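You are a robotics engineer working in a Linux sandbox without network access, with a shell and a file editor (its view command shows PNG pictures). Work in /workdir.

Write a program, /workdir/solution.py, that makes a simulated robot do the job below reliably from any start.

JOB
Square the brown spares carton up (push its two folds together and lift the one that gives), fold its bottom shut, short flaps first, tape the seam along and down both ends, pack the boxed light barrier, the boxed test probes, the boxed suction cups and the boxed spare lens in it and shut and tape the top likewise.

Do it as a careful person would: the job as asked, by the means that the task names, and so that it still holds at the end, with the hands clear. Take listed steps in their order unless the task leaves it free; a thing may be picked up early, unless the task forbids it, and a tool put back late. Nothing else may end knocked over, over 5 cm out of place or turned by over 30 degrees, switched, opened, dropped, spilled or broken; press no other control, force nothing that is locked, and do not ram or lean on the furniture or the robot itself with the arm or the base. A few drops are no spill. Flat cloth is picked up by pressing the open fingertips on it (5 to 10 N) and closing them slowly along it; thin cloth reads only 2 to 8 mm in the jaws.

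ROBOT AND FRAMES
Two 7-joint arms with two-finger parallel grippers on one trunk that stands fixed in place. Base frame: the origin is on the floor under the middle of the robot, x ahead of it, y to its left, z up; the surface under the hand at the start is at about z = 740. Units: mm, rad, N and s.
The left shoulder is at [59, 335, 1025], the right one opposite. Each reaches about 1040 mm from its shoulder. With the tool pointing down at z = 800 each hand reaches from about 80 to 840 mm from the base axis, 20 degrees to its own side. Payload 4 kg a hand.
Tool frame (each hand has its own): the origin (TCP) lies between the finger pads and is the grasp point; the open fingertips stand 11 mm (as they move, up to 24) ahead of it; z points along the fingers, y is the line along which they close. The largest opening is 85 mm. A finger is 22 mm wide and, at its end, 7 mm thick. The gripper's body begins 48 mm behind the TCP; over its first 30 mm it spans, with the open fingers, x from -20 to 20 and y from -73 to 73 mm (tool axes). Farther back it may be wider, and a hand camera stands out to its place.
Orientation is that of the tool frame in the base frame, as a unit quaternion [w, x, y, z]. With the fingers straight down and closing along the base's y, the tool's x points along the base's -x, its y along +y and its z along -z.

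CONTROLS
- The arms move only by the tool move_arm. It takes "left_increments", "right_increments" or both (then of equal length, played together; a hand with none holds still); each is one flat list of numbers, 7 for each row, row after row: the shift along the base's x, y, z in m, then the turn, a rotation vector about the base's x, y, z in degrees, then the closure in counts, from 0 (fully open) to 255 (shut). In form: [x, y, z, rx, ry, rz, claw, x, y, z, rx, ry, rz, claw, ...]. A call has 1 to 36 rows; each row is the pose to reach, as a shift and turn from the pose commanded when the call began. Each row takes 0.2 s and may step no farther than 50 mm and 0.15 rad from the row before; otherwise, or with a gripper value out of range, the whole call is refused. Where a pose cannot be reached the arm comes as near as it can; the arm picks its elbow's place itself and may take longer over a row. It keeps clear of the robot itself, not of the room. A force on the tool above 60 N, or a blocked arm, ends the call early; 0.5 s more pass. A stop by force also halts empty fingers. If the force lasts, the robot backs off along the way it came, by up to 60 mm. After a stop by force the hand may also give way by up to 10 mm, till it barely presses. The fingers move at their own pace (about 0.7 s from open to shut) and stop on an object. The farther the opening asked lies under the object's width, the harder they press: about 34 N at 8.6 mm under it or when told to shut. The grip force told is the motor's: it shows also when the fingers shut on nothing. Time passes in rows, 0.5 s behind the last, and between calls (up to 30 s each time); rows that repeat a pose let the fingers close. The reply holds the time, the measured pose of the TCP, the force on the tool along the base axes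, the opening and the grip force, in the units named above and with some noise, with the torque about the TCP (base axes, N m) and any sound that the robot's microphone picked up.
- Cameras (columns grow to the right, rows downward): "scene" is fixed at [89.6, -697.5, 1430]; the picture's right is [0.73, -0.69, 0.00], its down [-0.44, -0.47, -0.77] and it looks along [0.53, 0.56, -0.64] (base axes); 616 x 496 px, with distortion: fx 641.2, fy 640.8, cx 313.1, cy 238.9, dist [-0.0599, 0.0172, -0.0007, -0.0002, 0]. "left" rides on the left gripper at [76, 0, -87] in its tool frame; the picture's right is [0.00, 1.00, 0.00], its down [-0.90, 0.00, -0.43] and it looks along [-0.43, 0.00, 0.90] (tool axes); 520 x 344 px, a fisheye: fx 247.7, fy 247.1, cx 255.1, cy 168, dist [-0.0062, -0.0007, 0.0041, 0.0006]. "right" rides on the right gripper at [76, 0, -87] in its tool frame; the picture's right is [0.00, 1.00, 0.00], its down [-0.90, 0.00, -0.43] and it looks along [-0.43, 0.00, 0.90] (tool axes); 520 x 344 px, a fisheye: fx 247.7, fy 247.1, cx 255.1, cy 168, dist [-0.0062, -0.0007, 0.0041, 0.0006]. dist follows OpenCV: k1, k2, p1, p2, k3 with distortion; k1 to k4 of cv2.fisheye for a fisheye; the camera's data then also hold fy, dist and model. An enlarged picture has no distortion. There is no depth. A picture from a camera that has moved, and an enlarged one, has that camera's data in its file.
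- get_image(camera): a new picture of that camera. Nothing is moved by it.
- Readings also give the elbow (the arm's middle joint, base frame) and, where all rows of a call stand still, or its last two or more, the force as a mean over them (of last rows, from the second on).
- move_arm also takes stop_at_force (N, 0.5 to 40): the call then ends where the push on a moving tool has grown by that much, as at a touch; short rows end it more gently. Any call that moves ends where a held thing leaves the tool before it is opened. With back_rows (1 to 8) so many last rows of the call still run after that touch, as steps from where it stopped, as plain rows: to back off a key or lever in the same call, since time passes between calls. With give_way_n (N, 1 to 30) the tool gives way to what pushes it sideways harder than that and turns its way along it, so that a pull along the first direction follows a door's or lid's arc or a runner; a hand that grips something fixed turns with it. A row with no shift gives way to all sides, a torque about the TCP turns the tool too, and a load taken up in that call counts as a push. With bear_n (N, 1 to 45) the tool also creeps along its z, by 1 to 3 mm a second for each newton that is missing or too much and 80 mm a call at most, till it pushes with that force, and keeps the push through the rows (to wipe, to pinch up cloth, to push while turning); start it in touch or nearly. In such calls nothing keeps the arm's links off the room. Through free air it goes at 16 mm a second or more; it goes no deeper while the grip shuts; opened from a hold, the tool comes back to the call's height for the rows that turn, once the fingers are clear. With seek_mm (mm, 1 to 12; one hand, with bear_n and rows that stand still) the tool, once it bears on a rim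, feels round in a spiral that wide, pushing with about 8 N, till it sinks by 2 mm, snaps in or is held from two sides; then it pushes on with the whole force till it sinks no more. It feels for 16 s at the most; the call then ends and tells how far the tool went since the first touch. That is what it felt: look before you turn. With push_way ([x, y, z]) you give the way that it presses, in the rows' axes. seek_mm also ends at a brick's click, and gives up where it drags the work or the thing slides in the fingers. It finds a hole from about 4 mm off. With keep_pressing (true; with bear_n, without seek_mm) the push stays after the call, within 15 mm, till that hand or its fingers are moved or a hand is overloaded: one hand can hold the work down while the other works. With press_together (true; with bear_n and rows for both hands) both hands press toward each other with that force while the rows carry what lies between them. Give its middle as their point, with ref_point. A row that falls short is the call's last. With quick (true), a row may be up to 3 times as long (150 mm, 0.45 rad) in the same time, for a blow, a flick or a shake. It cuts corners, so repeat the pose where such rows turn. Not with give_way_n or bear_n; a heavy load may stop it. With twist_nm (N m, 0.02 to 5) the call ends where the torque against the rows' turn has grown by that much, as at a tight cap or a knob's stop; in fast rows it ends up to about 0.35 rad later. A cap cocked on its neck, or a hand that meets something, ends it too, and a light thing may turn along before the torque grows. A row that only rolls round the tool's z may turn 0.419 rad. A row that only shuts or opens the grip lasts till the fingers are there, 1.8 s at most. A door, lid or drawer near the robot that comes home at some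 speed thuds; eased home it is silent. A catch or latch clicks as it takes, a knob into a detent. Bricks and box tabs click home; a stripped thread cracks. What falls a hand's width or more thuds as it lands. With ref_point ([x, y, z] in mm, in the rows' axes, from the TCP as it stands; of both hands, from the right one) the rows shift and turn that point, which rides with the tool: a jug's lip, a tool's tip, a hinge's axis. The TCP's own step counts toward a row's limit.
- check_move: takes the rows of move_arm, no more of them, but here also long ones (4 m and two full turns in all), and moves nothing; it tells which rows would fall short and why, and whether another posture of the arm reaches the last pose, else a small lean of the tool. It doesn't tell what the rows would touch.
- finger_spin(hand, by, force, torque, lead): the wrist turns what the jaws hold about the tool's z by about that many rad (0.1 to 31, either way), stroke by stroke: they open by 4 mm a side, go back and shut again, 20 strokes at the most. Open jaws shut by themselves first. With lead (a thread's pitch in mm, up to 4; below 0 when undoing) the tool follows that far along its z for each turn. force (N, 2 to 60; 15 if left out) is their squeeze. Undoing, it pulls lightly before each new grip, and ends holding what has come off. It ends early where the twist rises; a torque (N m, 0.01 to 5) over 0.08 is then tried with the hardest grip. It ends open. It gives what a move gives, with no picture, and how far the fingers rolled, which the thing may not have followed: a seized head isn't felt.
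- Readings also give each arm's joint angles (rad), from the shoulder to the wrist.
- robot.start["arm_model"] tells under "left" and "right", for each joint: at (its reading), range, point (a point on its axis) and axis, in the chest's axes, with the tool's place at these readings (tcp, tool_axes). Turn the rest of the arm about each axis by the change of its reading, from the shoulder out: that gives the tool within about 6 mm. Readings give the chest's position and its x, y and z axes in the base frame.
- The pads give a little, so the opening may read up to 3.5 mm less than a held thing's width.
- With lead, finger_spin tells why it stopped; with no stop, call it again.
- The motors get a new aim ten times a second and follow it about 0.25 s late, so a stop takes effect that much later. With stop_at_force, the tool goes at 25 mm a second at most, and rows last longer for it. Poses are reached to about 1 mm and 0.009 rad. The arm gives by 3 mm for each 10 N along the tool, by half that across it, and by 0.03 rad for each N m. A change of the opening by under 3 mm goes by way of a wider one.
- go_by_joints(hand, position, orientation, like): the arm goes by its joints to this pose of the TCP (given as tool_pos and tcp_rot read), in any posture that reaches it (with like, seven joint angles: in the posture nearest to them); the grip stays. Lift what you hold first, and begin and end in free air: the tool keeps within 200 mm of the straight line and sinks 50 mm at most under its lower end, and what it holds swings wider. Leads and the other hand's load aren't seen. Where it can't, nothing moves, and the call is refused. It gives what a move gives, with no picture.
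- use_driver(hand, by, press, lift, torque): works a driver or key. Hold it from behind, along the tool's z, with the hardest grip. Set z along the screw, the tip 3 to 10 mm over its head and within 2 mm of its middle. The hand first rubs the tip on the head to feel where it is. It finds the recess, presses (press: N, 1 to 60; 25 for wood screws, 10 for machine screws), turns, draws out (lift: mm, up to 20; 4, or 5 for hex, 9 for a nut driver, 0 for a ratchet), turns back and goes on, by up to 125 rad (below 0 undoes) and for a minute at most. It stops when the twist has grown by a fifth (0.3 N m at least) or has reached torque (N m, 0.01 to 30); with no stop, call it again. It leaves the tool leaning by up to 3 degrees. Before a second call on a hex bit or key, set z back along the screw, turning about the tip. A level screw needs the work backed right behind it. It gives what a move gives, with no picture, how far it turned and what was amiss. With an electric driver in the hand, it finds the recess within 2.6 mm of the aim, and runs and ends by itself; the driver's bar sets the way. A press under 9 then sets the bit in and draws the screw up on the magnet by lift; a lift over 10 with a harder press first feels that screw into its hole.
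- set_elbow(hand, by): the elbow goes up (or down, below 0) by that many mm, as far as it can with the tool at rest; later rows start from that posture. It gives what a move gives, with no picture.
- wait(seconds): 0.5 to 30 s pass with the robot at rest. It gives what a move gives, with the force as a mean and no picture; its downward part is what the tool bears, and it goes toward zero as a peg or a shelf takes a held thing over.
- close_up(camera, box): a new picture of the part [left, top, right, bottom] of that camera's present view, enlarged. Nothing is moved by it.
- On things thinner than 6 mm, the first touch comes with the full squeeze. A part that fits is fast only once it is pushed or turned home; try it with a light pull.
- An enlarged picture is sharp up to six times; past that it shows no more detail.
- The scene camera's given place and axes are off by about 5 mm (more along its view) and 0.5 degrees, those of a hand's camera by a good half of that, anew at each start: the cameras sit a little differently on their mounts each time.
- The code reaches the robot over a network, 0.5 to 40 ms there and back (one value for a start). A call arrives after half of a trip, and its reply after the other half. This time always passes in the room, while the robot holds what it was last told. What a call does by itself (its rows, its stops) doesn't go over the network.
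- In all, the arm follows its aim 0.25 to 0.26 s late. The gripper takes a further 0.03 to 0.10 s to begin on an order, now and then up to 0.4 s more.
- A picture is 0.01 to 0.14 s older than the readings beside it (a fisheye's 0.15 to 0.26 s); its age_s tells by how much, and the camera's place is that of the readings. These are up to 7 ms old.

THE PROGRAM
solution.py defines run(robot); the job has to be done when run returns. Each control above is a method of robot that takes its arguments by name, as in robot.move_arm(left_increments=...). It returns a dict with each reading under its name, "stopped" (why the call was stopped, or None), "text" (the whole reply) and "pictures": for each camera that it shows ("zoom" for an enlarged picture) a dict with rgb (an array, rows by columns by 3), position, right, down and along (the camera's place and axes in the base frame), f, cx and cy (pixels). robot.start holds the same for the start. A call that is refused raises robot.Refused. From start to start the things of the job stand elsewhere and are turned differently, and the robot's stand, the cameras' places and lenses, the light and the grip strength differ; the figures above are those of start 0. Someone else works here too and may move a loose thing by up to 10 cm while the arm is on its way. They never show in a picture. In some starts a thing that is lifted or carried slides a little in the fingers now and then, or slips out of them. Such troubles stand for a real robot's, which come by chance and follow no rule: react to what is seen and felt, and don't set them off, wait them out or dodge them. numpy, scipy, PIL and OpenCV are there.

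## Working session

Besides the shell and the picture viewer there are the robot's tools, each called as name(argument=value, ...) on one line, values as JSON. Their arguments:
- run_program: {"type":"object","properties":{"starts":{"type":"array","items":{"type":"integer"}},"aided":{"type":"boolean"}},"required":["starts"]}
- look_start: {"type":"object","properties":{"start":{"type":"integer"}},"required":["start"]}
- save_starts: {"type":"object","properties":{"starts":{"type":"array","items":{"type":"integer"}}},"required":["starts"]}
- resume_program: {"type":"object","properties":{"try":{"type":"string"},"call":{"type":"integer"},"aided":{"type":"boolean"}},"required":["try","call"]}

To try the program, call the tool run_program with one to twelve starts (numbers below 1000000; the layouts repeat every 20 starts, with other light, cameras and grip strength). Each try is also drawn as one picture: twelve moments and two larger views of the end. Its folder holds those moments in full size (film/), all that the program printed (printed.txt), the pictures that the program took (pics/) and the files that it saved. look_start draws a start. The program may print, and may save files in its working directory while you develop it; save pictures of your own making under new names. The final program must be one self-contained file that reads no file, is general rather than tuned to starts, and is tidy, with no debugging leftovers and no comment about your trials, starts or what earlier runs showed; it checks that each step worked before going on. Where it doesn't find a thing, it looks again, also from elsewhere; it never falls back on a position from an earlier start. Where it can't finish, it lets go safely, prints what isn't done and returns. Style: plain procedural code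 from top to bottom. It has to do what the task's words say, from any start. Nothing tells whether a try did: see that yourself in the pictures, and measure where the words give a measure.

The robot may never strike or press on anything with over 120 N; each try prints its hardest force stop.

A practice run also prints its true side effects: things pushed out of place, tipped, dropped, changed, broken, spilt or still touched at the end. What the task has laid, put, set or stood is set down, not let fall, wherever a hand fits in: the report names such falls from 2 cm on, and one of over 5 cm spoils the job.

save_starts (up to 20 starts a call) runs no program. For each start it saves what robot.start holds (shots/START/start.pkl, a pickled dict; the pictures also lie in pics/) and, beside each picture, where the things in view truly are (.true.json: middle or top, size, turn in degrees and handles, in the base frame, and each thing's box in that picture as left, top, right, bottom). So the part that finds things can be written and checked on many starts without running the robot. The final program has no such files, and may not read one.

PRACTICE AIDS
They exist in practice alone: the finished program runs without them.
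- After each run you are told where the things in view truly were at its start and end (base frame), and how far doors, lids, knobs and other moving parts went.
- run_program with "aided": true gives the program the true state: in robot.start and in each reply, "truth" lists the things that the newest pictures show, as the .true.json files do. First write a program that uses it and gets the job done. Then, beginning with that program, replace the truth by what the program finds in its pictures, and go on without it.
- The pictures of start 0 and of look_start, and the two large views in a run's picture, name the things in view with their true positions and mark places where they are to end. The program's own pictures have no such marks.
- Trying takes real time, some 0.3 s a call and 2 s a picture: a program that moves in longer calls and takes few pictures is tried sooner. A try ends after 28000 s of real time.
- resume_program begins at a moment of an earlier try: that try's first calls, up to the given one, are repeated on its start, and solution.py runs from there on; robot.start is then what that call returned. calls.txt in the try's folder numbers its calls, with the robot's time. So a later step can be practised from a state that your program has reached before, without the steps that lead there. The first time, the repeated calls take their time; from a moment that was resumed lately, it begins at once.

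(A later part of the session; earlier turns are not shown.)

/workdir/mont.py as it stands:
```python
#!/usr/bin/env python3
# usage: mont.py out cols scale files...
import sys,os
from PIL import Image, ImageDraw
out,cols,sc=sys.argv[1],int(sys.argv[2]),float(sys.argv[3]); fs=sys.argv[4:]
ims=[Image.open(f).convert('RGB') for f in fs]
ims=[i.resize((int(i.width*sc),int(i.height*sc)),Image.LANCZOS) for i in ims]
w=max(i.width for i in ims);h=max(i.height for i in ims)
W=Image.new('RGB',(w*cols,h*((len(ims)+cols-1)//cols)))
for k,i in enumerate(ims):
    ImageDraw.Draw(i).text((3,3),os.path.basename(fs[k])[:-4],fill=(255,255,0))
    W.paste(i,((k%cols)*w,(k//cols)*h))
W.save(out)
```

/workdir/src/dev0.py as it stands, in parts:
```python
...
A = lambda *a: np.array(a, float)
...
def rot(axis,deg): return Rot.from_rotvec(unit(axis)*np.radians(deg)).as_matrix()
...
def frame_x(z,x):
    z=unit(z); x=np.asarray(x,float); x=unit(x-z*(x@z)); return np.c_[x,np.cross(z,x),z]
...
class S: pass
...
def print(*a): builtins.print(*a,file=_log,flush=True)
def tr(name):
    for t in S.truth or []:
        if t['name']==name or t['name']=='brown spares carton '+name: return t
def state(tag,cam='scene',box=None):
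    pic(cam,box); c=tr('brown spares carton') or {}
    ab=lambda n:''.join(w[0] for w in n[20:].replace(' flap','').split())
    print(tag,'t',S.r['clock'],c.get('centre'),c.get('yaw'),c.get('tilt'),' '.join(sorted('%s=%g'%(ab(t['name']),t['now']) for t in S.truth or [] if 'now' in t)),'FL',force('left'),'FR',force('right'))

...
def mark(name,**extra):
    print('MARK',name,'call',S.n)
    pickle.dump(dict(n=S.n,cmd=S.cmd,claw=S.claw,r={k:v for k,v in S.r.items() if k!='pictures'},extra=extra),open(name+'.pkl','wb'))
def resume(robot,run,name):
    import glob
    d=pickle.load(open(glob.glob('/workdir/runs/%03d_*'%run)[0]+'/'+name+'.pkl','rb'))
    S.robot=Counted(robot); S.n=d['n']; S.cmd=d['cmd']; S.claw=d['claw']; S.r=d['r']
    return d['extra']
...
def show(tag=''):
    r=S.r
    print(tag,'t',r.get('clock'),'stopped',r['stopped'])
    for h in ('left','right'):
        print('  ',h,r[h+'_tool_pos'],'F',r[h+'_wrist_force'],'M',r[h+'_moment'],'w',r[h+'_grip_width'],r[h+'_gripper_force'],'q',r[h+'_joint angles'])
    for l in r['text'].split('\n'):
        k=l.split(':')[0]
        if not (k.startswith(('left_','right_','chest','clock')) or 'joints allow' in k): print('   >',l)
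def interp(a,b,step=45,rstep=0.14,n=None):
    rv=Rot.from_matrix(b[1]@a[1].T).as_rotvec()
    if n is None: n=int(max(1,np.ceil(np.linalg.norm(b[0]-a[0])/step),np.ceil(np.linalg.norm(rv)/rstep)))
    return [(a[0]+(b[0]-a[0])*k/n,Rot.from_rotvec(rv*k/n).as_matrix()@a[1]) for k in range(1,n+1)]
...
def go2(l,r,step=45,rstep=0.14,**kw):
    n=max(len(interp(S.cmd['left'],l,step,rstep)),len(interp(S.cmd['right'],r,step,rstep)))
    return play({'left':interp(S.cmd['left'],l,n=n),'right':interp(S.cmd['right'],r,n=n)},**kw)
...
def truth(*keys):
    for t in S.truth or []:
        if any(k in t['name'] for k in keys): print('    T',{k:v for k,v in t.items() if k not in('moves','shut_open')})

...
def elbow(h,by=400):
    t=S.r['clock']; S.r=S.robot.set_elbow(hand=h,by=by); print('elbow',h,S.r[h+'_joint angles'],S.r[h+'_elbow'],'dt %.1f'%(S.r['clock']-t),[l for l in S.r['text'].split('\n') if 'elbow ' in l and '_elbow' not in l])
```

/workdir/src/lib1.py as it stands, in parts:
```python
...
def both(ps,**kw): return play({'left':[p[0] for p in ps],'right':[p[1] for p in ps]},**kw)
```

View /workdir/v/a.png

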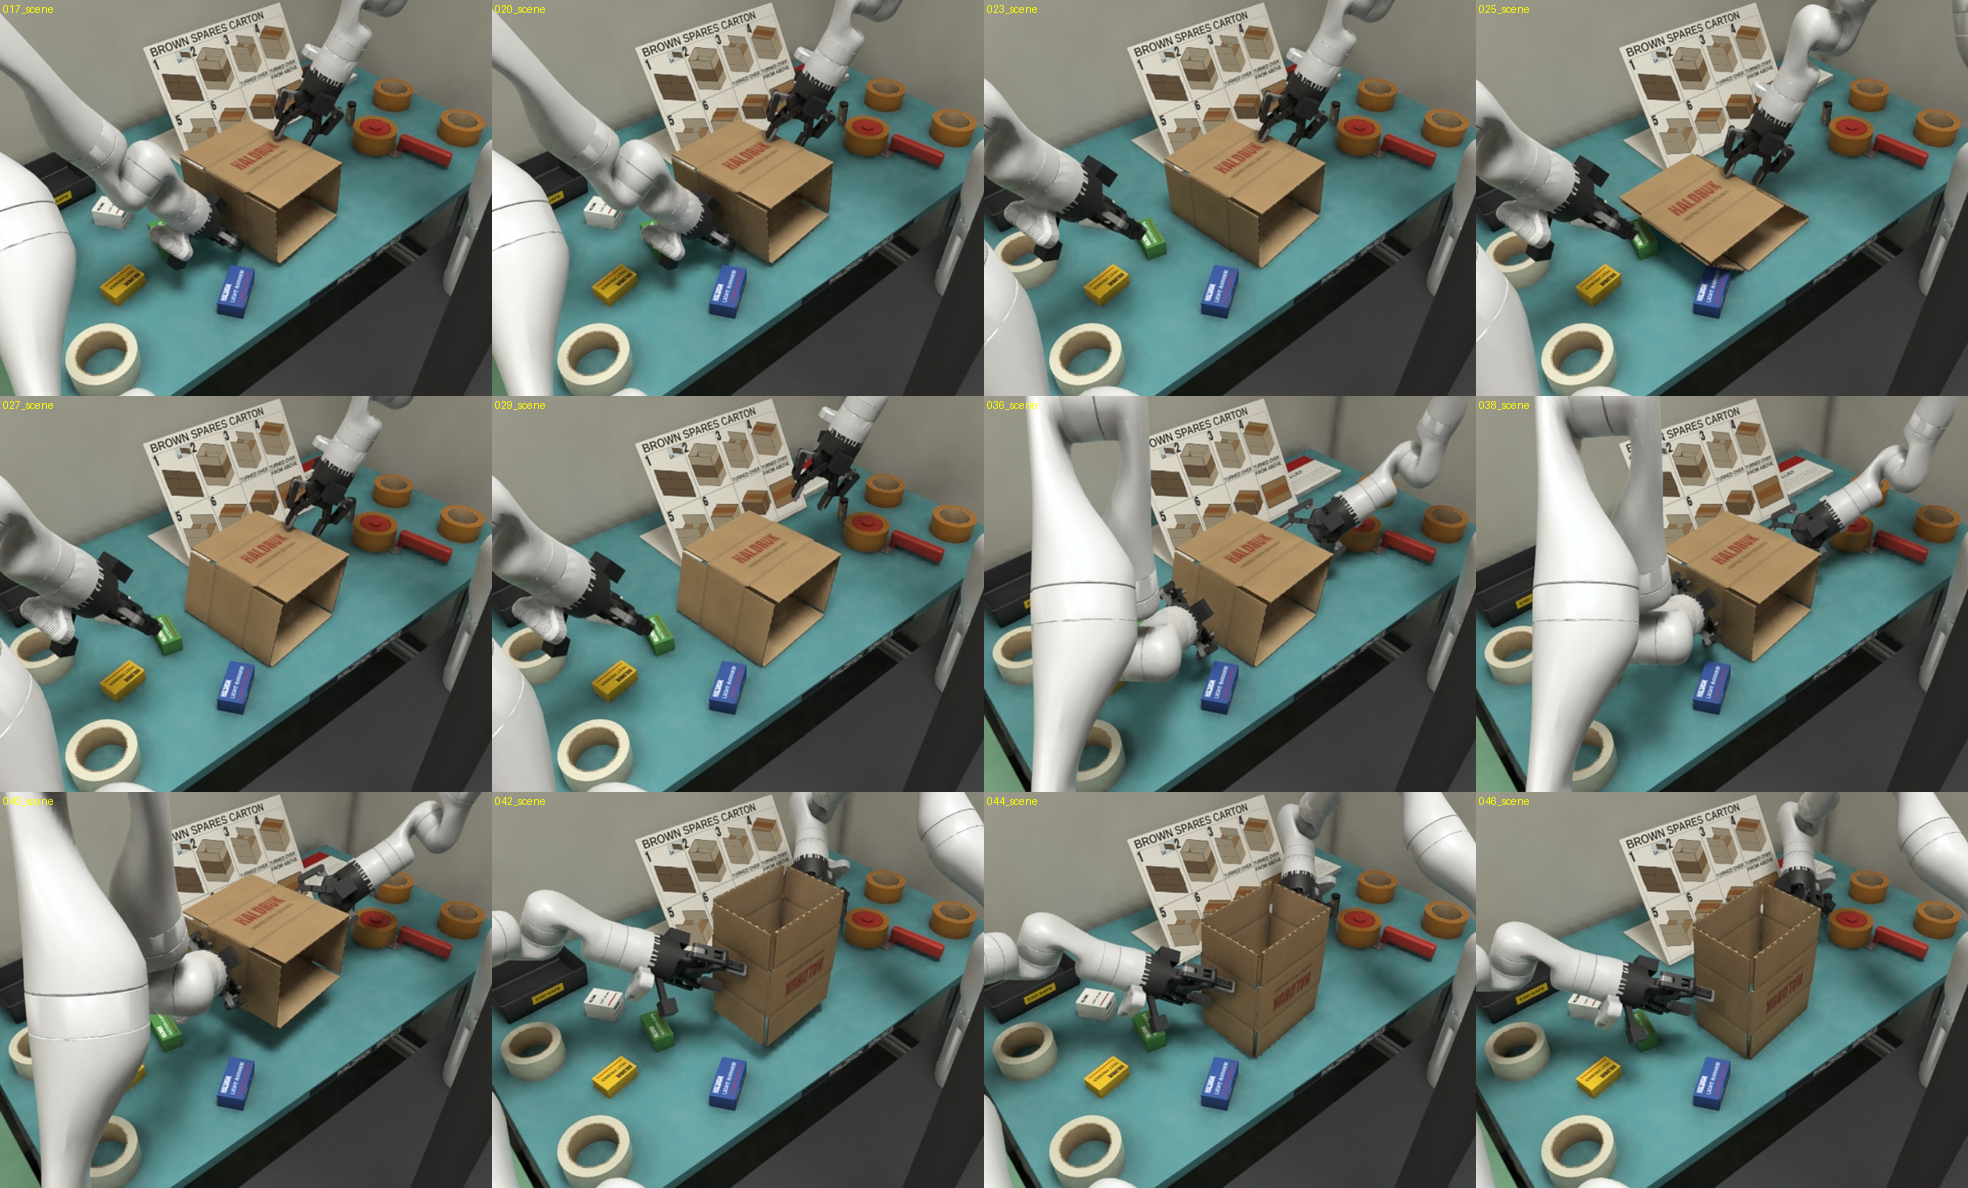

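```bash
cd /workdir; ls; cat mk.sh res.sh; wc -l src/*
```

```text
__pycache__
mk.sh
mont.py
pics
res.sh
runs
shots
solution.py
src
start0
t.py
v
#!/bin/bash
# usage: mk.sh file...   -> concatenates into solution.py
cd /workdir/src; cat "$@" > ../solution.py; python3 -m py_compile ../solution.py
#!/bin/bash
# usage: res.sh npics cols scale  : log and montage of the last run
cd /workdir; d=$(ls -d runs/* | tail -1); echo $d $(date +%T) $(tail -1 $d/calls.txt); cat $d/log.txt 2>/dev/null | cut -c1-${W:-260}; tail -n 8 $d/printed.txt
[ -n "$1" ] && ./mont.py v/a.png ${2:-3} ${3:-0.8} $(ls $d/pics/*.png | tail -$1)
true
   28 src/cam.py
  136 src/dev0.py
   26 src/e1.py
   34 src/e2.py
   19 src/e3.py
   17 src/e4.py
   23 src/e5.py
   18 src/e6.py
   25 src/e7.py
   28 src/e8.py
    8 src/e9.py
   38 src/f1.py
   43 src/f2.py
   17 src/f3.py
   21 src/g1.py
   15 src/g2.py
    9 src/gun.py
   43 src/kin.py
    5 src/lib1.py
  553 total
```

```bash
cd /workdir; cat src/dev0.py src/lib1.py src/f2.py src/gun.py src/g1.py
```

```text
import numpy as np, pickle
from scipy.spatial.transform import Rotation as Rot
np.set_printoptions(precision=1, suppress=True, linewidth=200)
A = lambda *a: np.array(a, float)
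def unit(v): v=np.asarray(v,float); return v/np.linalg.norm(v)
def quat2R(q): return Rot.from_quat([q[1],q[2],q[3],q[0]]).as_matrix()
def R2quat(R):
    q=Rot.from_matrix(R).as_quat(); return [float(q[3]),float(q[0]),float(q[1]),float(q[2])]
def rot(axis,deg): return Rot.from_rotvec(unit(axis)*np.radians(deg)).as_matrix()
def frame(z,y):
    z=unit(z); y=np.asarray(y,float); y=unit(y-z*(y@z)); return np.c_[np.cross(y,z),y,z]
def frame_x(z,x):
    z=unit(z); x=np.asarray(x,float); x=unit(x-z*(x@z)); return np.c_[x,np.cross(z,x),z]
DOWN=frame([0,0,-1],[0,1,0])
X,Y,Z=np.eye(3)
class S: pass
import builtins,time
_log=open('log.txt','w')
def print(*a): builtins.print(*a,file=_log,flush=True)
def tr(name):
    for t in S.truth or []:
        if t['name']==name or t['name']=='brown spares carton '+name: return t
def state(tag,cam='scene',box=None):
    pic(cam,box); c=tr('brown spares carton') or {}
    ab=lambda n:''.join(w[0] for w in n[20:].replace(' flap','').split())
    print(tag,'t',S.r['clock'],c.get('centre'),c.get('yaw'),c.get('tilt'),' '.join(sorted('%s=%g'%(ab(t['name']),t['now']) for t in S.truth or [] if 'now' in t)),'FL',force('left'),'FR',force('right'))

class Counted:
    def __init__(s,r): s.r=r; s.Refused=r.Refused
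    def __getattr__(s,k):
        def f(**kw):
            S.n+=1
            return getattr(s.r,k)(**kw)
        return f
def mark(name,**extra):
    print('MARK',name,'call',S.n)
    pickle.dump(dict(n=S.n,cmd=S.cmd,claw=S.claw,r={k:v for k,v in S.r.items() if k!='pictures'},extra=extra),open(name+'.pkl','wb'))
def resume(robot,run,name):
    import glob
    d=pickle.load(open(glob.glob('/workdir/runs/%03d_*'%run)[0]+'/'+name+'.pkl','rb'))
    S.robot=Counted(robot); S.n=d['n']; S.cmd=d['cmd']; S.claw=d['claw']; S.r=d['r']
    return d['extra']
def init(robot):
    S.robot=Counted(robot); S.n=0; S.r=robot.start; S.cmd={}; S.claw={}
    for h in ('left','right'):
        S.cmd[h]=(np.array(S.r[h+'_tool_pos']),quat2R(S.r[h+'_tcp_rot']))
        w=S.r[h+'_grip_width']
        S.claw[h]=255 if S.r[h+'_gripper_force']>5 else int(np.clip(round((85-w)*3),0,255))
def pose(h): return np.array(S.r[h+'_tool_pos']),quat2R(S.r[h+'_tcp_rot'])
def force(h): return np.array(S.r[h+'_wrist_force'])
def show(tag=''):
    r=S.r
    print(tag,'t',r.get('clock'),'stopped',r['stopped'])
    for h in ('left','right'):
        print('  ',h,r[h+'_tool_pos'],'F',r[h+'_wrist_force'],'M',r[h+'_moment'],'w',r[h+'_grip_width'],r[h+'_gripper_force'],'q',r[h+'_joint angles'])
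    for l in r['text'].split('\n'):
        k=l.split(':')[0]
        if not (k.startswith(('left_','right_','chest','clock')) or 'joints allow' in k): print('   >',l)
def interp(a,b,step=45,rstep=0.14,n=None):
    rv=Rot.from_matrix(b[1]@a[1].T).as_rotvec()
    if n is None: n=int(max(1,np.ceil(np.linalg.norm(b[0]-a[0])/step),np.ceil(np.linalg.norm(rv)/rstep)))
    return [(a[0]+(b[0]-a[0])*k/n,Rot.from_rotvec(rv*k/n).as_matrix()@a[1]) for k in range(1,n+1)]
def play(paths,claws=None,**kw):
    "paths: hand -> list of (p,R) or (p,R,claw)"
    n=max(len(p) for p in paths.values())
    paths={h:list(p)+[p[-1]]*(n-len(p)) for h,p in paths.items()}
    for i in range(0,n,36):
        args={}
        for h,p in paths.items():
            p0,R0=S.cmd[h]; rows=[]
            for w in p[i:i+36]:
                if len(w)>2: S.claw[h]=int(w[2])
                rows+=[*((w[0]-p0)/1000),*np.degrees(Rot.from_matrix(w[1]@R0.T).as_rotvec()),S.claw[h]]
            args[h+'_increments']=[float(v) for v in rows]
        S.r=S.robot.move_arm(**args,**kw)
        for h,p in paths.items():
            w=p[min(i+36,n)-1]; S.cmd[h]=(np.array(w[0],float),w[1])
            if S.r['stopped'] or kw.get('bear_n') or kw.get('give_way_n'):
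                S.cmd[h]=pose(h)
        if S.r['stopped'] and 'held thing left' in S.r['stopped'] and getattr(S,'loose',True):
            k=i+int(S.r['stopped'].split('row ')[1].split()[0].rstrip(':'))-1; print('  (left the tool)',S.r['clock'])
            rest={}
            for h,p in paths.items(): rest[h]=interp(S.cmd[h],p[k])+list(p[k+1:])
            m=max(len(p) for p in rest.values())
            return play({h:[p[0]]*(m-len(p))+p for h,p in rest.items()},**kw)
        if S.r['stopped']:
            if 'as much as was asked' not in S.r['stopped']: show('STOP')
            break
        for l in S.r['text'].split('\n'):
            if 'out of reach' in l or 'short' in l:
                print('   !',l)
                for h in paths: S.cmd[h]=pose(h)
    return S.r
def go(h,p=None,R=None,claw=None,step=45,rstep=0.14,**kw):
    a=S.cmd[h]; b=(a[0] if p is None else np.array(p,float),a[1] if R is None else R)
    if claw is not None: S.claw[h]=claw
    return play({h:interp(a,b,step,rstep)},**kw)
def go2(l,r,step=45,rstep=0.14,**kw):
    n=max(len(interp(S.cmd['left'],l,step,rstep)),len(interp(S.cmd['right'],r,step,rstep)))
    return play({'left':interp(S.cmd['left'],l,n=n),'right':interp(S.cmd['right'],r,n=n)},**kw)
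def grip(h,claw,**kw):
    S.claw[h]=claw
    return play({h:[S.cmd[h]]},**kw)
def joints(h,p,R,like=None):
    kw={} if like is None else {'like':[float(v) for v in like]}
    S.r=S.robot.go_by_joints(hand=h,position=[float(v) for v in p],orientation=R2quat(R),**kw)
    S.cmd[h]=(np.array(p,float),R)
    return S.r
CAMP=A(76,0,-87); CAMR=np.c_[A(0,1,0),A(-.9022,0,-.4313),A(-.4313,0,.9022)]
def campose(eye,at,right):
    al=unit(np.array(at,float)-eye); right=np.array(right,float); rt=unit(right-al*(right@al))
    R=np.c_[rt,np.cross(al,rt),al]@CAMR.T
    return np.array(eye,float)-R@CAMP,R
def pic(cam,box=None):
    r=S.robot.get_image(camera=cam) if box is None else S.robot.close_up(camera=cam,box=[int(np.clip(v,0,m)) for v,m in zip(box,(616,496)*2 if cam=='scene' else (520,344)*2)])
    S.truth=r.get('truth')
    return list(r['pictures'].values())[0]
def truth(*keys):
    for t in S.truth or []:
        if any(k in t['name'] for k in keys): print('    T',{k:v for k,v in t.items() if k not in('moves','shut_open')})

def spin(h,R,p=None):
    "turn to R, choosing the way round joint 7 that stays inside its range"
    p0,R0=S.cmd[h]; p=p0 if p is None else np.array(p,float); q=Q(h); sg=1 if h=='left' else -1
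    z0,z1=R0[:,2],R[:,2]; ax=np.cross(z0,z1); ang=np.arctan2(np.linalg.norm(ax),z0@z1)
    Rs=R0 if ang<1e-6 else rodr(unit(ax),ang)@R0
    for w in interp((p0,R0),(p,Rs)):
        q7=q[6]; q[6]=0; q,_=ik(h,q,w[0],w[1]@rodr(Z,-sg*q7)); q[6]+=q7
    d=np.arctan2(R[:,0]@Rs[:,1],R[:,0]@Rs[:,0])
    d=sg*((q[6]+sg*d+np.pi)%(2*np.pi)-np.pi-q[6])
    if abs(d)>0.3:
        n=int(np.ceil(abs(d)/0.4)); play({h:[(p0,R0@rodr(Z,d*k/n)) for k in range(1,n+1)]})
    return go(h,p,R)

def elbow(h,by=400):
    t=S.r['clock']; S.r=S.robot.set_elbow(hand=h,by=by); print('elbow',h,S.r[h+'_joint angles'],S.r[h+'_elbow'],'dt %.1f'%(S.r['clock']-t),[l for l in S.r['text'].split('\n') if 'elbow ' in l and '_elbow' not in l])
def cone(C,Rc,s,nang,half,phi=45,tip=11):
    "Rc: rotation applied to the grasp; u=Rc[:,1]"
    n=rot(Y,nang)@-Z; f=np.radians(phi); z=-s*Y*np.cos(f)+n*np.sin(f); x=s*Y*np.sin(f)+n*np.cos(f)
    return C+Rc@(s*Y*half-tip*z+11*x),Rc@frame_x(z,x)
def both(ps,**kw): return play({'left':[p[0] for p in ps],'right':[p[1] for p in ps]},**kw)
def run(robot):
    init(robot); S.loose=True
    c=A(453,-171,740); a=np.radians(11); w=A(np.cos(a),np.sin(a),0); u=A(-np.sin(a),np.cos(a),0)
    RL=frame_x(-Z,u); RR=frame_x(-Z,-u)
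    pl=c+u*120+Z*22; pr=c-u*260+Z*22
    S.claw['left']=S.claw['right']=90
    spin('left',RL,pl+Z*120); spin('right',RR,pr+Z*120); elbow('left'); elbow('right')
    go2((pl+Z*10,RL),(pr+Z*10,RR)); go2((pl,RL),(pr,RR))
    def L(th,pre):
        lean=np.clip((th-45)*0.68,0,34); R=rot(w,-lean)
        return c+u*(100-pre+np.clip(th/30,0,3))+Z*(2+11*np.sin(np.radians(lean)))+R@(u*11+Z*20),R@RL
    def corner(th,r=140):
        t=np.radians(th); return c-u*100+Z*3+r*(Z*np.sin(t)-u*np.cos(t))
    TA=A(-11,27.5,20); TB=A(0,-27.5,20)
    def Rt(th,pre,down=0):
        R=rot(Z,np.interp(th,[70,95],[0,45]))@rot(u,-np.interp(th,[45,70],[0,24]))@RR
        depth=np.interp(th,[0,45],[7,10])+down
        tip=corner(th)+u*(pre-np.clip(th/20,0,3)-depth*max(0,-1/np.tan(np.radians(th))))-Z*depth-w*27.5
        return tip-R@TA,R
    go2(L(2.4,23),Rt(2.4,23),step=6); show()
    TH=[2.4,6,12,25,45,92]; PRE=[23,23,12,4,1.5,0]
    ths=np.r_[np.linspace(2.4,6,5)[1:],np.linspace(6,12,5)[1:],np.linspace(12,25,5)[1:],np.linspace(25,95,25)[1:]]
    both([(L(t,np.interp(t,TH,PRE)),Rt(t,np.interp(t,TH,PRE))) for t in ths]); show(); state('95'); mark('95')
    go('right',*Rt(95,0,25),stop_at_force=6); show()
    p,R=S.cmd['right']; go('right',p-Z*3); p,R=S.cmd['right']; state('pressed')
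    q,_=S.cmd['left']; go('left',q+u*25+Z*10,step=10); go('left',q+u*190+Z*180); state('alone')
    arc=lambda t,r: (p+corner(t,r)-corner(95),R)
    play({'right':[arc(t,140) for t in np.linspace(95,134,12)[1:]]}); show(); state('134')
    play({'right':[arc(t,np.interp(t,[80,100,134],[147,142,140])) for t in np.linspace(134,80,16)[1:]]}); state('80')
    p,R=S.cmd['right']; go('right',p-u*45+Z*45,step=8); state('free'); mark('free')
    t=tr('brown spares carton'); th=np.radians(tr('left wall')['now'])
    Rc=rot(Z,t['yaw']+90); C=A(*t['centre'][:2],743)+Rc@A(0,-70*np.cos(th),70*np.sin(th)); print(C)
    S.claw['left']=S.claw['right']=0
    G=lambda C,na,half:(cone(C,Rc,1,na,half),cone(C,Rc,-1,na,half))
    go('right',p-u*110+Z*45)
    go2(*G(C+Z*110,-40,150)); show(); elbow('right'); elbow('left'); go2(*G(C+Z*10,-40,135)); show(); state('pre'); mark('pre',C=C,Rc=Rc)
    go2(*G(C+Z*12,-40,97),step=4); show(); state('squeezed'); mark('sq',C=C,Rc=Rc)
    C2=A(C[0],C[1],905)
    go2(*G(C2,-40,97),step=15); state('lifted')
    both([G(C2-X*40*(na+40)/90,na,97) for na in np.linspace(-40,50,16)[1:]]); show(); state('turned')
    C3=A(C[0]-40,C[1],862)
    go2(*G(C3+X*9,50,97),step=8); state('down'); mark('down',C=C3,Rc=Rc)
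    go2(*G(C3+X*9,50,135),step=4); show(); state('standing'); mark('standing',C=C3,Rc=Rc)
GAM=42
def gunG(xg=-55,gam=GAM,dz=2):
    g=np.radians(gam); return A(xg,-17,dz),frame_x(A(np.sin(g),0,-np.cos(g)),A(np.cos(g),0,np.sin(g)))
ROLLER=A(141.5,-50.5,0); BLADE=A(130,-25.5,0)
def gunR(travel,al):
    R=np.c_[-Z,-travel,np.cross(Z,travel)]
    return rot(R[:,2],-al)@R
def tool(roller,Rg,G=None):
    p,R=G or gunG(); return roller+Rg@(p-ROLLER),Rg@R
GAM=42
def gunG(xg=-55,gam=GAM,dz=2):
    g=np.radians(gam); return A(xg,-17,dz),frame_x(A(np.sin(g),0,-np.cos(g)),A(np.cos(g),0,np.sin(g)))
ROLLER=A(141.5,-50.5,0); BLADE=A(130,-25.5,0)
def gunR(travel,al):
    R=np.c_[-Z,-travel,np.cross(Z,travel)]
    return rot(R[:,2],-al)@R
def tool(roller,Rg,G=None):
    p,R=G or gunG(); return roller+Rg@(p-ROLLER),Rg@R
def run(robot):
    init(robot)
    g=A(439,-566,769); Rg=rot(Z,10); r0=g+Rg@ROLLER
    p,R=tool(r0,Rg)
    go('left',[400,250,1100])
    S.claw['right']=100
    spin('right',R,p+Z*150); show(); pic('right')
    go('right',p+Z*20); go('right',p,step=10); pic('right'); show()
    grip('right',255); show(); S.loose=False
    go('right',p+Z*60,step=10); S.r=S.robot.wait(seconds=1); show(); pic('right'); pic('scene',[380,80,600,260]); mark('held')
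    go('right',p+Z*260)
    go('right',*tool(A(520,-480,830),gunR(-X,0))); S.r=S.robot.wait(seconds=1); show(); pic('right'); pic('scene'); mark('up')
```

```bash
cd /workdir; cat src/kin.py src/cam.py t.py; ls runs/022_start4 runs/022_start4/pics; ./res.sh 2 2 1.0 | tail -30
```

```text
JP=A([60,330,896.5],[60,335.4,1024.9],[60,341.8,1235.3],[60,335.4,1445.6],[60,329,1654.1],[60,328.9,1760],[60,328.7,1927.4])
JA=A([0,0,-1],[0,1,0],[0,0,1],[0,1,0],[0,0,1],[0,1,0],[0,0,1])
QLO=A(-3.054,-2.199,-3.054,0.035,-3.054,-2.042,-3.054); QHI=A(3.054,2.199,3.054,2.531,3.054,2.042,3.054)
def rodr(a,t):
    K=np.array([[0,-a[2],a[1]],[a[2],0,-a[0]],[-a[1],a[0],0]]); return np.eye(3)+np.sin(t)*K+(1-np.cos(t))*K@K
def fk(h,q):
    m=A(1,1,1) if h=='left' else A(1,-1,1)
    R=np.eye(3); t=np.zeros(3); P=[];W=[]
    for j in range(7):
        p=JP[j]*m; a=JA[j]*(A(1,1,1) if h=='left' else A(-1,1,-1))
        P.append(R@p+t); W.append(R@a)
        Rj=rodr(a,q[j]); t=t+R@(p-Rj@p); R=R@Rj
    return R@(A(60,328.7,2069.5)*m)+t,R@np.diag([-1.,-1,1]),np.array(P),np.array(W)
def logR(R): return Rot.from_matrix(R).as_rotvec()
def ik(h,q,p,R,it=60,mid=0.0):
    q=np.array(q,float)
    for i in range(it):
        p0,R0,P,W=fk(h,q)
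        e=np.r_[(p-p0)/300,logR(R@R0.T)]
        J=np.r_[np.cross(W,p0-P).T/300,W.T]
        Jp=J.T@np.linalg.inv(J@J.T+1e-3*np.eye(6))
        dq=Jp@e
        if mid:
            g=-((2*q-QLO-QHI)/(QHI-QLO))**7; dq=dq+mid*(np.eye(7)-np.linalg.pinv(J)@J)@g
        elif np.abs(e).max()<1e-4: break
        q=np.clip(q+dq*min(1,0.3/max(1e-9,np.abs(dq).max())),QLO,QHI)
    p0,R0,P,W=fk(h,q)
    return q,np.linalg.norm(p-p0)+300*np.linalg.norm(logR(R@R0.T))
def Q(h): return np.array(S.r[h+'_joint angles'])
def cost(h,q):
    p,R,P,W=fk(h,q)
    return np.sum(((2*q-QLO-QHI)/(QHI-QLO))**8)+max(0,1050-P[3][2])/100
def best_q(h,p,R,seed=None):
    sg=1
    out=[]
    seeds=[seed] if seed is not None else [A(a,0.7,b,1.5,0,0.9,c) for a,b in((0,0),(0.5,-.5),(-.5,-.8)) for c in(-2,0,2)]
    for s in seeds:
        q,e=ik(h,s,p,R,40,mid=0.3); q,e=ik(h,q,p,R)
        if e<1: out.append((cost(h,q)+0.02*np.abs(q-Q(h))[:6].sum(),q))
    return min(out,key=lambda t:t[0])[1] if out else None
def jgo(h,p,R,seed=None):
    q=best_q(h,np.array(p,float),R,seed)
    joints(h,p,R,q); print('jgo',h,np.round(q,2).tolist(),S.r[h+'_joint angles'],S.r['clock'])
import cv2
def project(im,P):
    P=np.asarray(P,float)-np.asarray(im['position'])
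    x,y,z=P@np.asarray(im['right']),P@np.asarray(im['down']),P@np.asarray(im['along'])
    d=im.get('dist'); f=im['f']; fy=im.get('fy',f)
    if d is not None and im.get('model')=='fisheye':
        r=np.hypot(x,y)+1e-9; t=np.arctan2(r,z); t2=t*t
        s=t*(1+t2*(d[0]+t2*(d[1]+t2*(d[2]+t2*d[3]))))/r
        a,b=x*s,y*s; bad=t>1.25
    else:
        bad=z<1; z=np.where(bad,1,z); a,b=x/z,y/z
        if d is not None:
            r2=a*a+b*b; bad=bad|(r2>1.5); k=1+r2*(d[0]+r2*(d[1]+r2*d[4]))
            a,b=a*k+2*d[2]*a*b+d[3]*(r2+2*a*a),b*k+d[2]*(r2+2*b*b)+2*d[3]*a*b
    return np.stack([np.where(bad,-999,f*a+im['cx']),np.where(bad,-999,fy*b+im['cy'])],-1)
def rays(im,px):
    px=np.asarray(px,float).reshape(-1,1,2); d=im.get('dist')
    K=np.array([[im['f'],0,im['cx']],[0,im.get('fy',im['f']),im['cy']],[0,0,1]])
    if d is not None and im.get('model')=='fisheye': n=cv2.fisheye.undistortPoints(px,K,np.array(d,float))
    else: n=cv2.undistortPoints(px,K,np.array(d if d is not None else [0,0,0,0,0],float))
    n=n.reshape(-1,2)
    v=n[:,:1]*np.asarray(im['right'])+n[:,1:]*np.asarray(im['down'])+np.asarray(im['along'])
    return v/np.linalg.norm(v,axis=1)[:,None]
def ortho(im,o,ex,ey,nx,ny):
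    "pixel (col i,row j) shows the point o+i*ex+j*ey"
    i,j=np.meshgrid(np.arange(nx),np.arange(ny))
    uv=project(im,np.asarray(o,float)+i[...,None]*np.asarray(ex)+j[...,None]*np.asarray(ey)).astype(np.float32)
    return cv2.remap(im['rgb'],uv[...,0],uv[...,1],cv2.INTER_LINEAR)
# offline helpers
import os,json,glob
_cwd=os.getcwd(); os.chdir('/tmp')
for f in ('dev0','kin','cam'): exec(open(f'/workdir/src/{f}.py').read())
os.chdir(_cwd)
from builtins import print
from PIL import Image
def load(run,n):
    d=glob.glob('/workdir/runs/%03d_*'%run)[0] if isinstance(run,int) else run
    f=glob.glob(d+'/pics/%03d_*.png'%n)[0] if isinstance(n,int) else d+'/pics/'+n+'.png'
    im=json.load(open(f[:-4]+'.json')); im['rgb']=np.array(Image.open(f).convert('RGB')); return im
def save(a,name='a'): Image.fromarray(a).save(f'/workdir/v/{name}.png')
def grid(a,x0,y0,sx,sy,step=20):
    a=a.copy(); H,W=a.shape[:2]
    for v in range(-1000,1500,step):
        i=int(round((v-x0)/sx)); j=int(round((v-y0)/sy))
        if 0<=i<W: a[:,i]=a[:,i]*0.7+np.array([255,255,255])*0.3; cv2.putText(a,str(v),(i+1,10),0,0.35,(255,255,0))
        if 0<=j<H: a[j]=a[j]*0.7+np.array([255,255,255])*0.3; cv2.putText(a,str(v),(0,j-1),0,0.35,(255,255,0))
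    return a
runs/022_start4:
95.pkl
calls.txt
down.pkl
film
film.png
free.pkl
log.txt
pics
pre.pkl
printed.txt
solution.py
sq.pkl
standing.pkl

runs/022_start4/pics:
000_left.json
000_left.png
000_right.json
000_right.png
000_scene.json
000_scene.png
017_scene.json
017_scene.png
020_scene.json
020_scene.png
023_scene.json
023_scene.png
025_scene.json
025_scene.png
027_scene.json
027_scene.png
029_scene.json
029_scene.png
036_scene.json
036_scene.png
038_scene.json
038_scene.png
040_scene.json
040_scene.png
042_scene.json
042_scene.png
044_scene.json
044_scene.png
046_scene.json
046_scene.png
free t 43.2 [453.0, -157.0, 742.0] -82.0 0 bb=0 bt=0 bw=103.4 lb=0 lt=0 lw=76.6 rb=-0 rw=76.6 FL [0.1 0.4 0.2] FR [-0.6  0.   0.7]
MARK free call 24
[ 455.3 -173.1  811.1]
 t 46.2 stopped None
   left [432.6, -10.2, 924.7] F [-0.4, 0.1, 0.0] M [0.03, 0.03, 0.03] w 85.0 0.1 q [-0.056, 0.679, -0.922, 2.461, -0.258, -0.799, -1.576]
   right [477.6, -337.9, 921.1] F [0.0, 0.7, 0.0] M [0.01, -0.01, -0.02] w 84.6 0.0 q [-0.84, 0.642, -0.243, 2.016, -0.993, 1.056, 0.272]
elbow right [-0.84, 0.641, -0.243, 2.018, -0.993, 1.056, 0.272] [221.9, -520.5, 1362.1] dt 0.8 []
elbow left [0.522, 0.468, -0.108, 2.48, 0.253, -0.792, -2.267] [226.7, 240.3, 1401.2] dt 2.4 []
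 t 50.5 stopped None
   left [434.9, -25.1, 824.5] F [0.3, -0.1, -0.8] M [-0.03, -0.01, 0.02] w 85.0 0.1 q [0.599, 0.853, -0.063, 2.47, 0.176, -1.164, -2.171]
   right [475.9, -321.7, 820.9] F [0.3, 0.6, 0.6] M [0.02, 0.02, 0.0] w 84.9 0.0 q [-0.831, 0.897, -0.267, 2.065, -1.122, 0.867, 0.552]
pre t 50.5 [453.0, -157.0, 742.0] -82.0 0 bb=0 bt=0 bw=103.4 fb=0.2 ft=0.7 lb=0 lt=0 lw=76.6 rb=-0 rw=76.6 FL [ 0.3 -0.1 -0.8] FR [0.3 0.6 0.6]
MARK pre call 30
 t 53.1 stopped None
   left [439.8, -56.7, 826.6] F [-3.4, 10.9, 3.0] M [-0.05, -0.03, -0.01] w 85.8 0.2 q [0.661, 0.831, -0.093, 2.393, 0.084, -1.061, -2.173]
   right [472.4, -291.7, 822.6] F [3.1, -9.3, 0.0] M [0.2, 0.05, -0.27] w 85.1 1.7 q [-0.822, 0.892, -0.335, 2.145, -1.229, 0.775, 0.621]
squeezed t 53.1 [457.0, -170.0, 742.0] -81.0 0 bb=0 bt=0 bw=92.6 fb=0.2 ft=0.7 lb=0 lt=0 lw=87.4 rb=-0 rw=87.4 FL [-3.4 10.9  3. ] FR [ 3.1 -9.3  0. ]
MARK sq call 32
lifted t 54.8 [456.0, -171.0, 822.0] -81.0 0 bb=0 bt=0 bw=92.4 fb=0.2 ft=0.7 lb=0 lt=0 lw=87.6 rb=-0 rw=87.6 FL [-2.   9.3 -1. ] FR [  1.2 -10.   -0.1]
 t 58.4 stopped None
   left [399.9, -57.3, 908.8] F [-1.7, 13.3, 0.2] M [-0.08, -0.05, -0.06] w 85.8 0.0 q [-0.325, 1.311, -1.271, 1.646, 0.112, 0.794, -2.618]
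   right [431.1, -291.7, 904.1] F [2.4, -14.2, -0.8] M [-0.09, 0.02, -0.14] w 85.6 1.0 q [-0.243, 0.993, 0.054, 1.306, -0.494, 1.866, -1.405]
turned t 58.4 [332.0, -181.0, 906.0] -81.0 90 bb=0 bt=0 bw=95.2 fb=0.2 ft=0.7 lb=0 lt=0 lw=84.9 rb=-0 rw=84.8 FL [-1.7 13.3  0.2] FR [  2.4 -14.2  -0.8]
down t 60.2 [341.0, -182.0, 864.0] -81.0 90 bb=0 bt=1.2 bw=93.4 fb=0.2 ft=0.7 lb=0 lt=0 lw=86.6 rb=-0 rw=86.6 FL [-3.1 14.6  0.7] FR [  1.9 -13.3   3.6]
MARK down call 38
 t 62.7 stopped None
   left [403.7, -24.9, 866.2] F [-0.2, 0.7, -0.2] M [0.0, 0.01, -0.01] w 85.3 0.1 q [-0.389, 1.388, -1.23, 1.67, 0.159, 0.796, -2.553]
   right [444.4, -322.7, 862.0] F [0.3, 0.5, -0.7] M [-0.02, 0.01, -0.03] w 85.2 0.0 q [-0.279, 1.11, 0.066, 1.194, -0.466, 1.885, -1.353]
standing t 62.7 [340.0, -182.0, 861.0] -80.0 90 bb=0 bt=0.9 bw=94.2 fb=0.2 ft=0.7 lb=0 lt=0 lw=85.8 rb=-0 rw=85.8 FL [-0.2  0.7 -0.2] FR [ 0.3  0.5 -0.7]
MARK standing call 40
```

View /workdir/v/a.png

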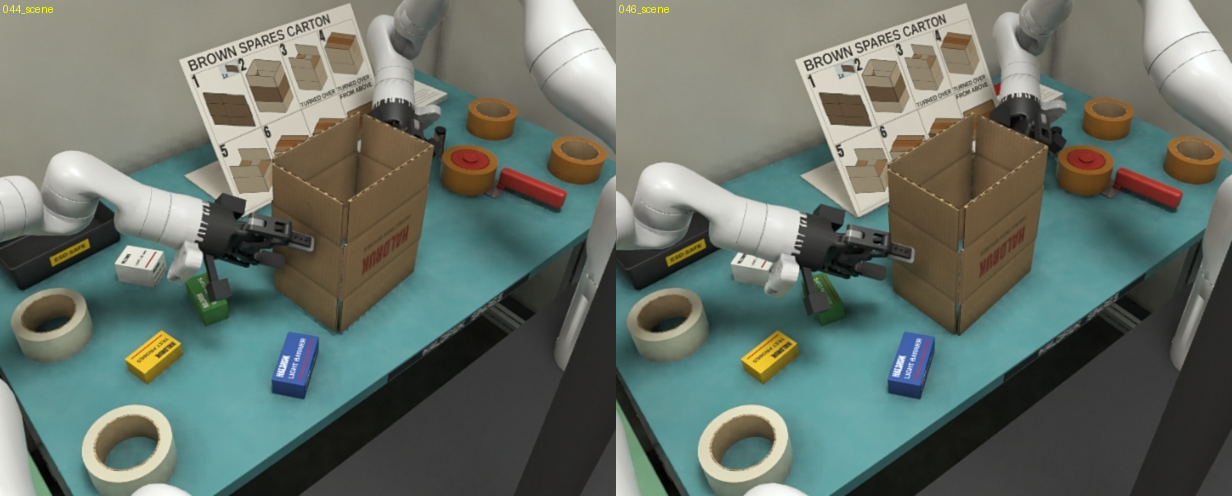

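```bash
cd /workdir; cat > src/h1.py <<'E'
def run(robot):
    resume(robot,22,'standing'); S.loose=True
    state('start'); f,b=A(*tr('brown spares carton')['centre']),A(*tr('back wall').get('centre',[483,-167,861])); truth('carton')
    Rc=rot(Z,tr('brown spares carton')['yaw']+90); C=f+Rc@A(71.5,-3,0); C[2]=861.5; w,u=Rc[:,0],Rc[:,1]; print(C)
    def P(s,ang,r,tilt,back=0):
        t=np.radians(ang); a=np.radians(tilt); z=-s*u*np.sin(a)-Z*np.cos(a); R=frame_x(z,s*u)
        n=s*u*np.cos(t)+Z*np.sin(t); d=Z*np.cos(t)-s*u*np.sin(t)
        c=C+s*u*100+Z*46.5+d*r+n*(3+back)
        return c-24*z+R[:,0]*11*np.clip((90-ang+tilt)/30,-1,1),R
    PP=lambda *a:(P(1,*a),P(-1,*a))
    S.claw['left']=S.claw['right']=255
    go2(*[(S.cmd[h][0]+Z*100+s*u*30,S.cmd[h][1]) for h,s in(('left',1),('right',-1))])
    go2(*PP(0,55,30,25)); elbow('left'); elbow('right'); show(); state('pre'); mark('pre',C=C,Rc=Rc)
    go2(*PP(0,55,30,0),step=8)
    T=lambda a:np.interp(a,[0,90,150],[30,25,12])
    def arc(a,b): both([PP(t,50,T(t)) for t in np.linspace(a,b,int(abs(b-a)/8)+2)]+[PP(b,50,T(b))]*3)
    arc(0,30); state('30'); arc(30,60); state('60'); arc(60,90); state('90'); arc(90,15); state('back')
    arc(15,120); state('120'); arc(120,150); show(); state('150'); arc(150,40); state('back')
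    go2(*[(S.cmd[h][0]+Z*80+s*u*50,S.cmd[h][1]) for h,s in(('left',1),('right',-1))]); state('free'); mark('free',C=C,Rc=Rc)
E
./mk.sh dev0.py kin.py cam.py gun.py lib1.py h1.py
```

```text
(no output)
```

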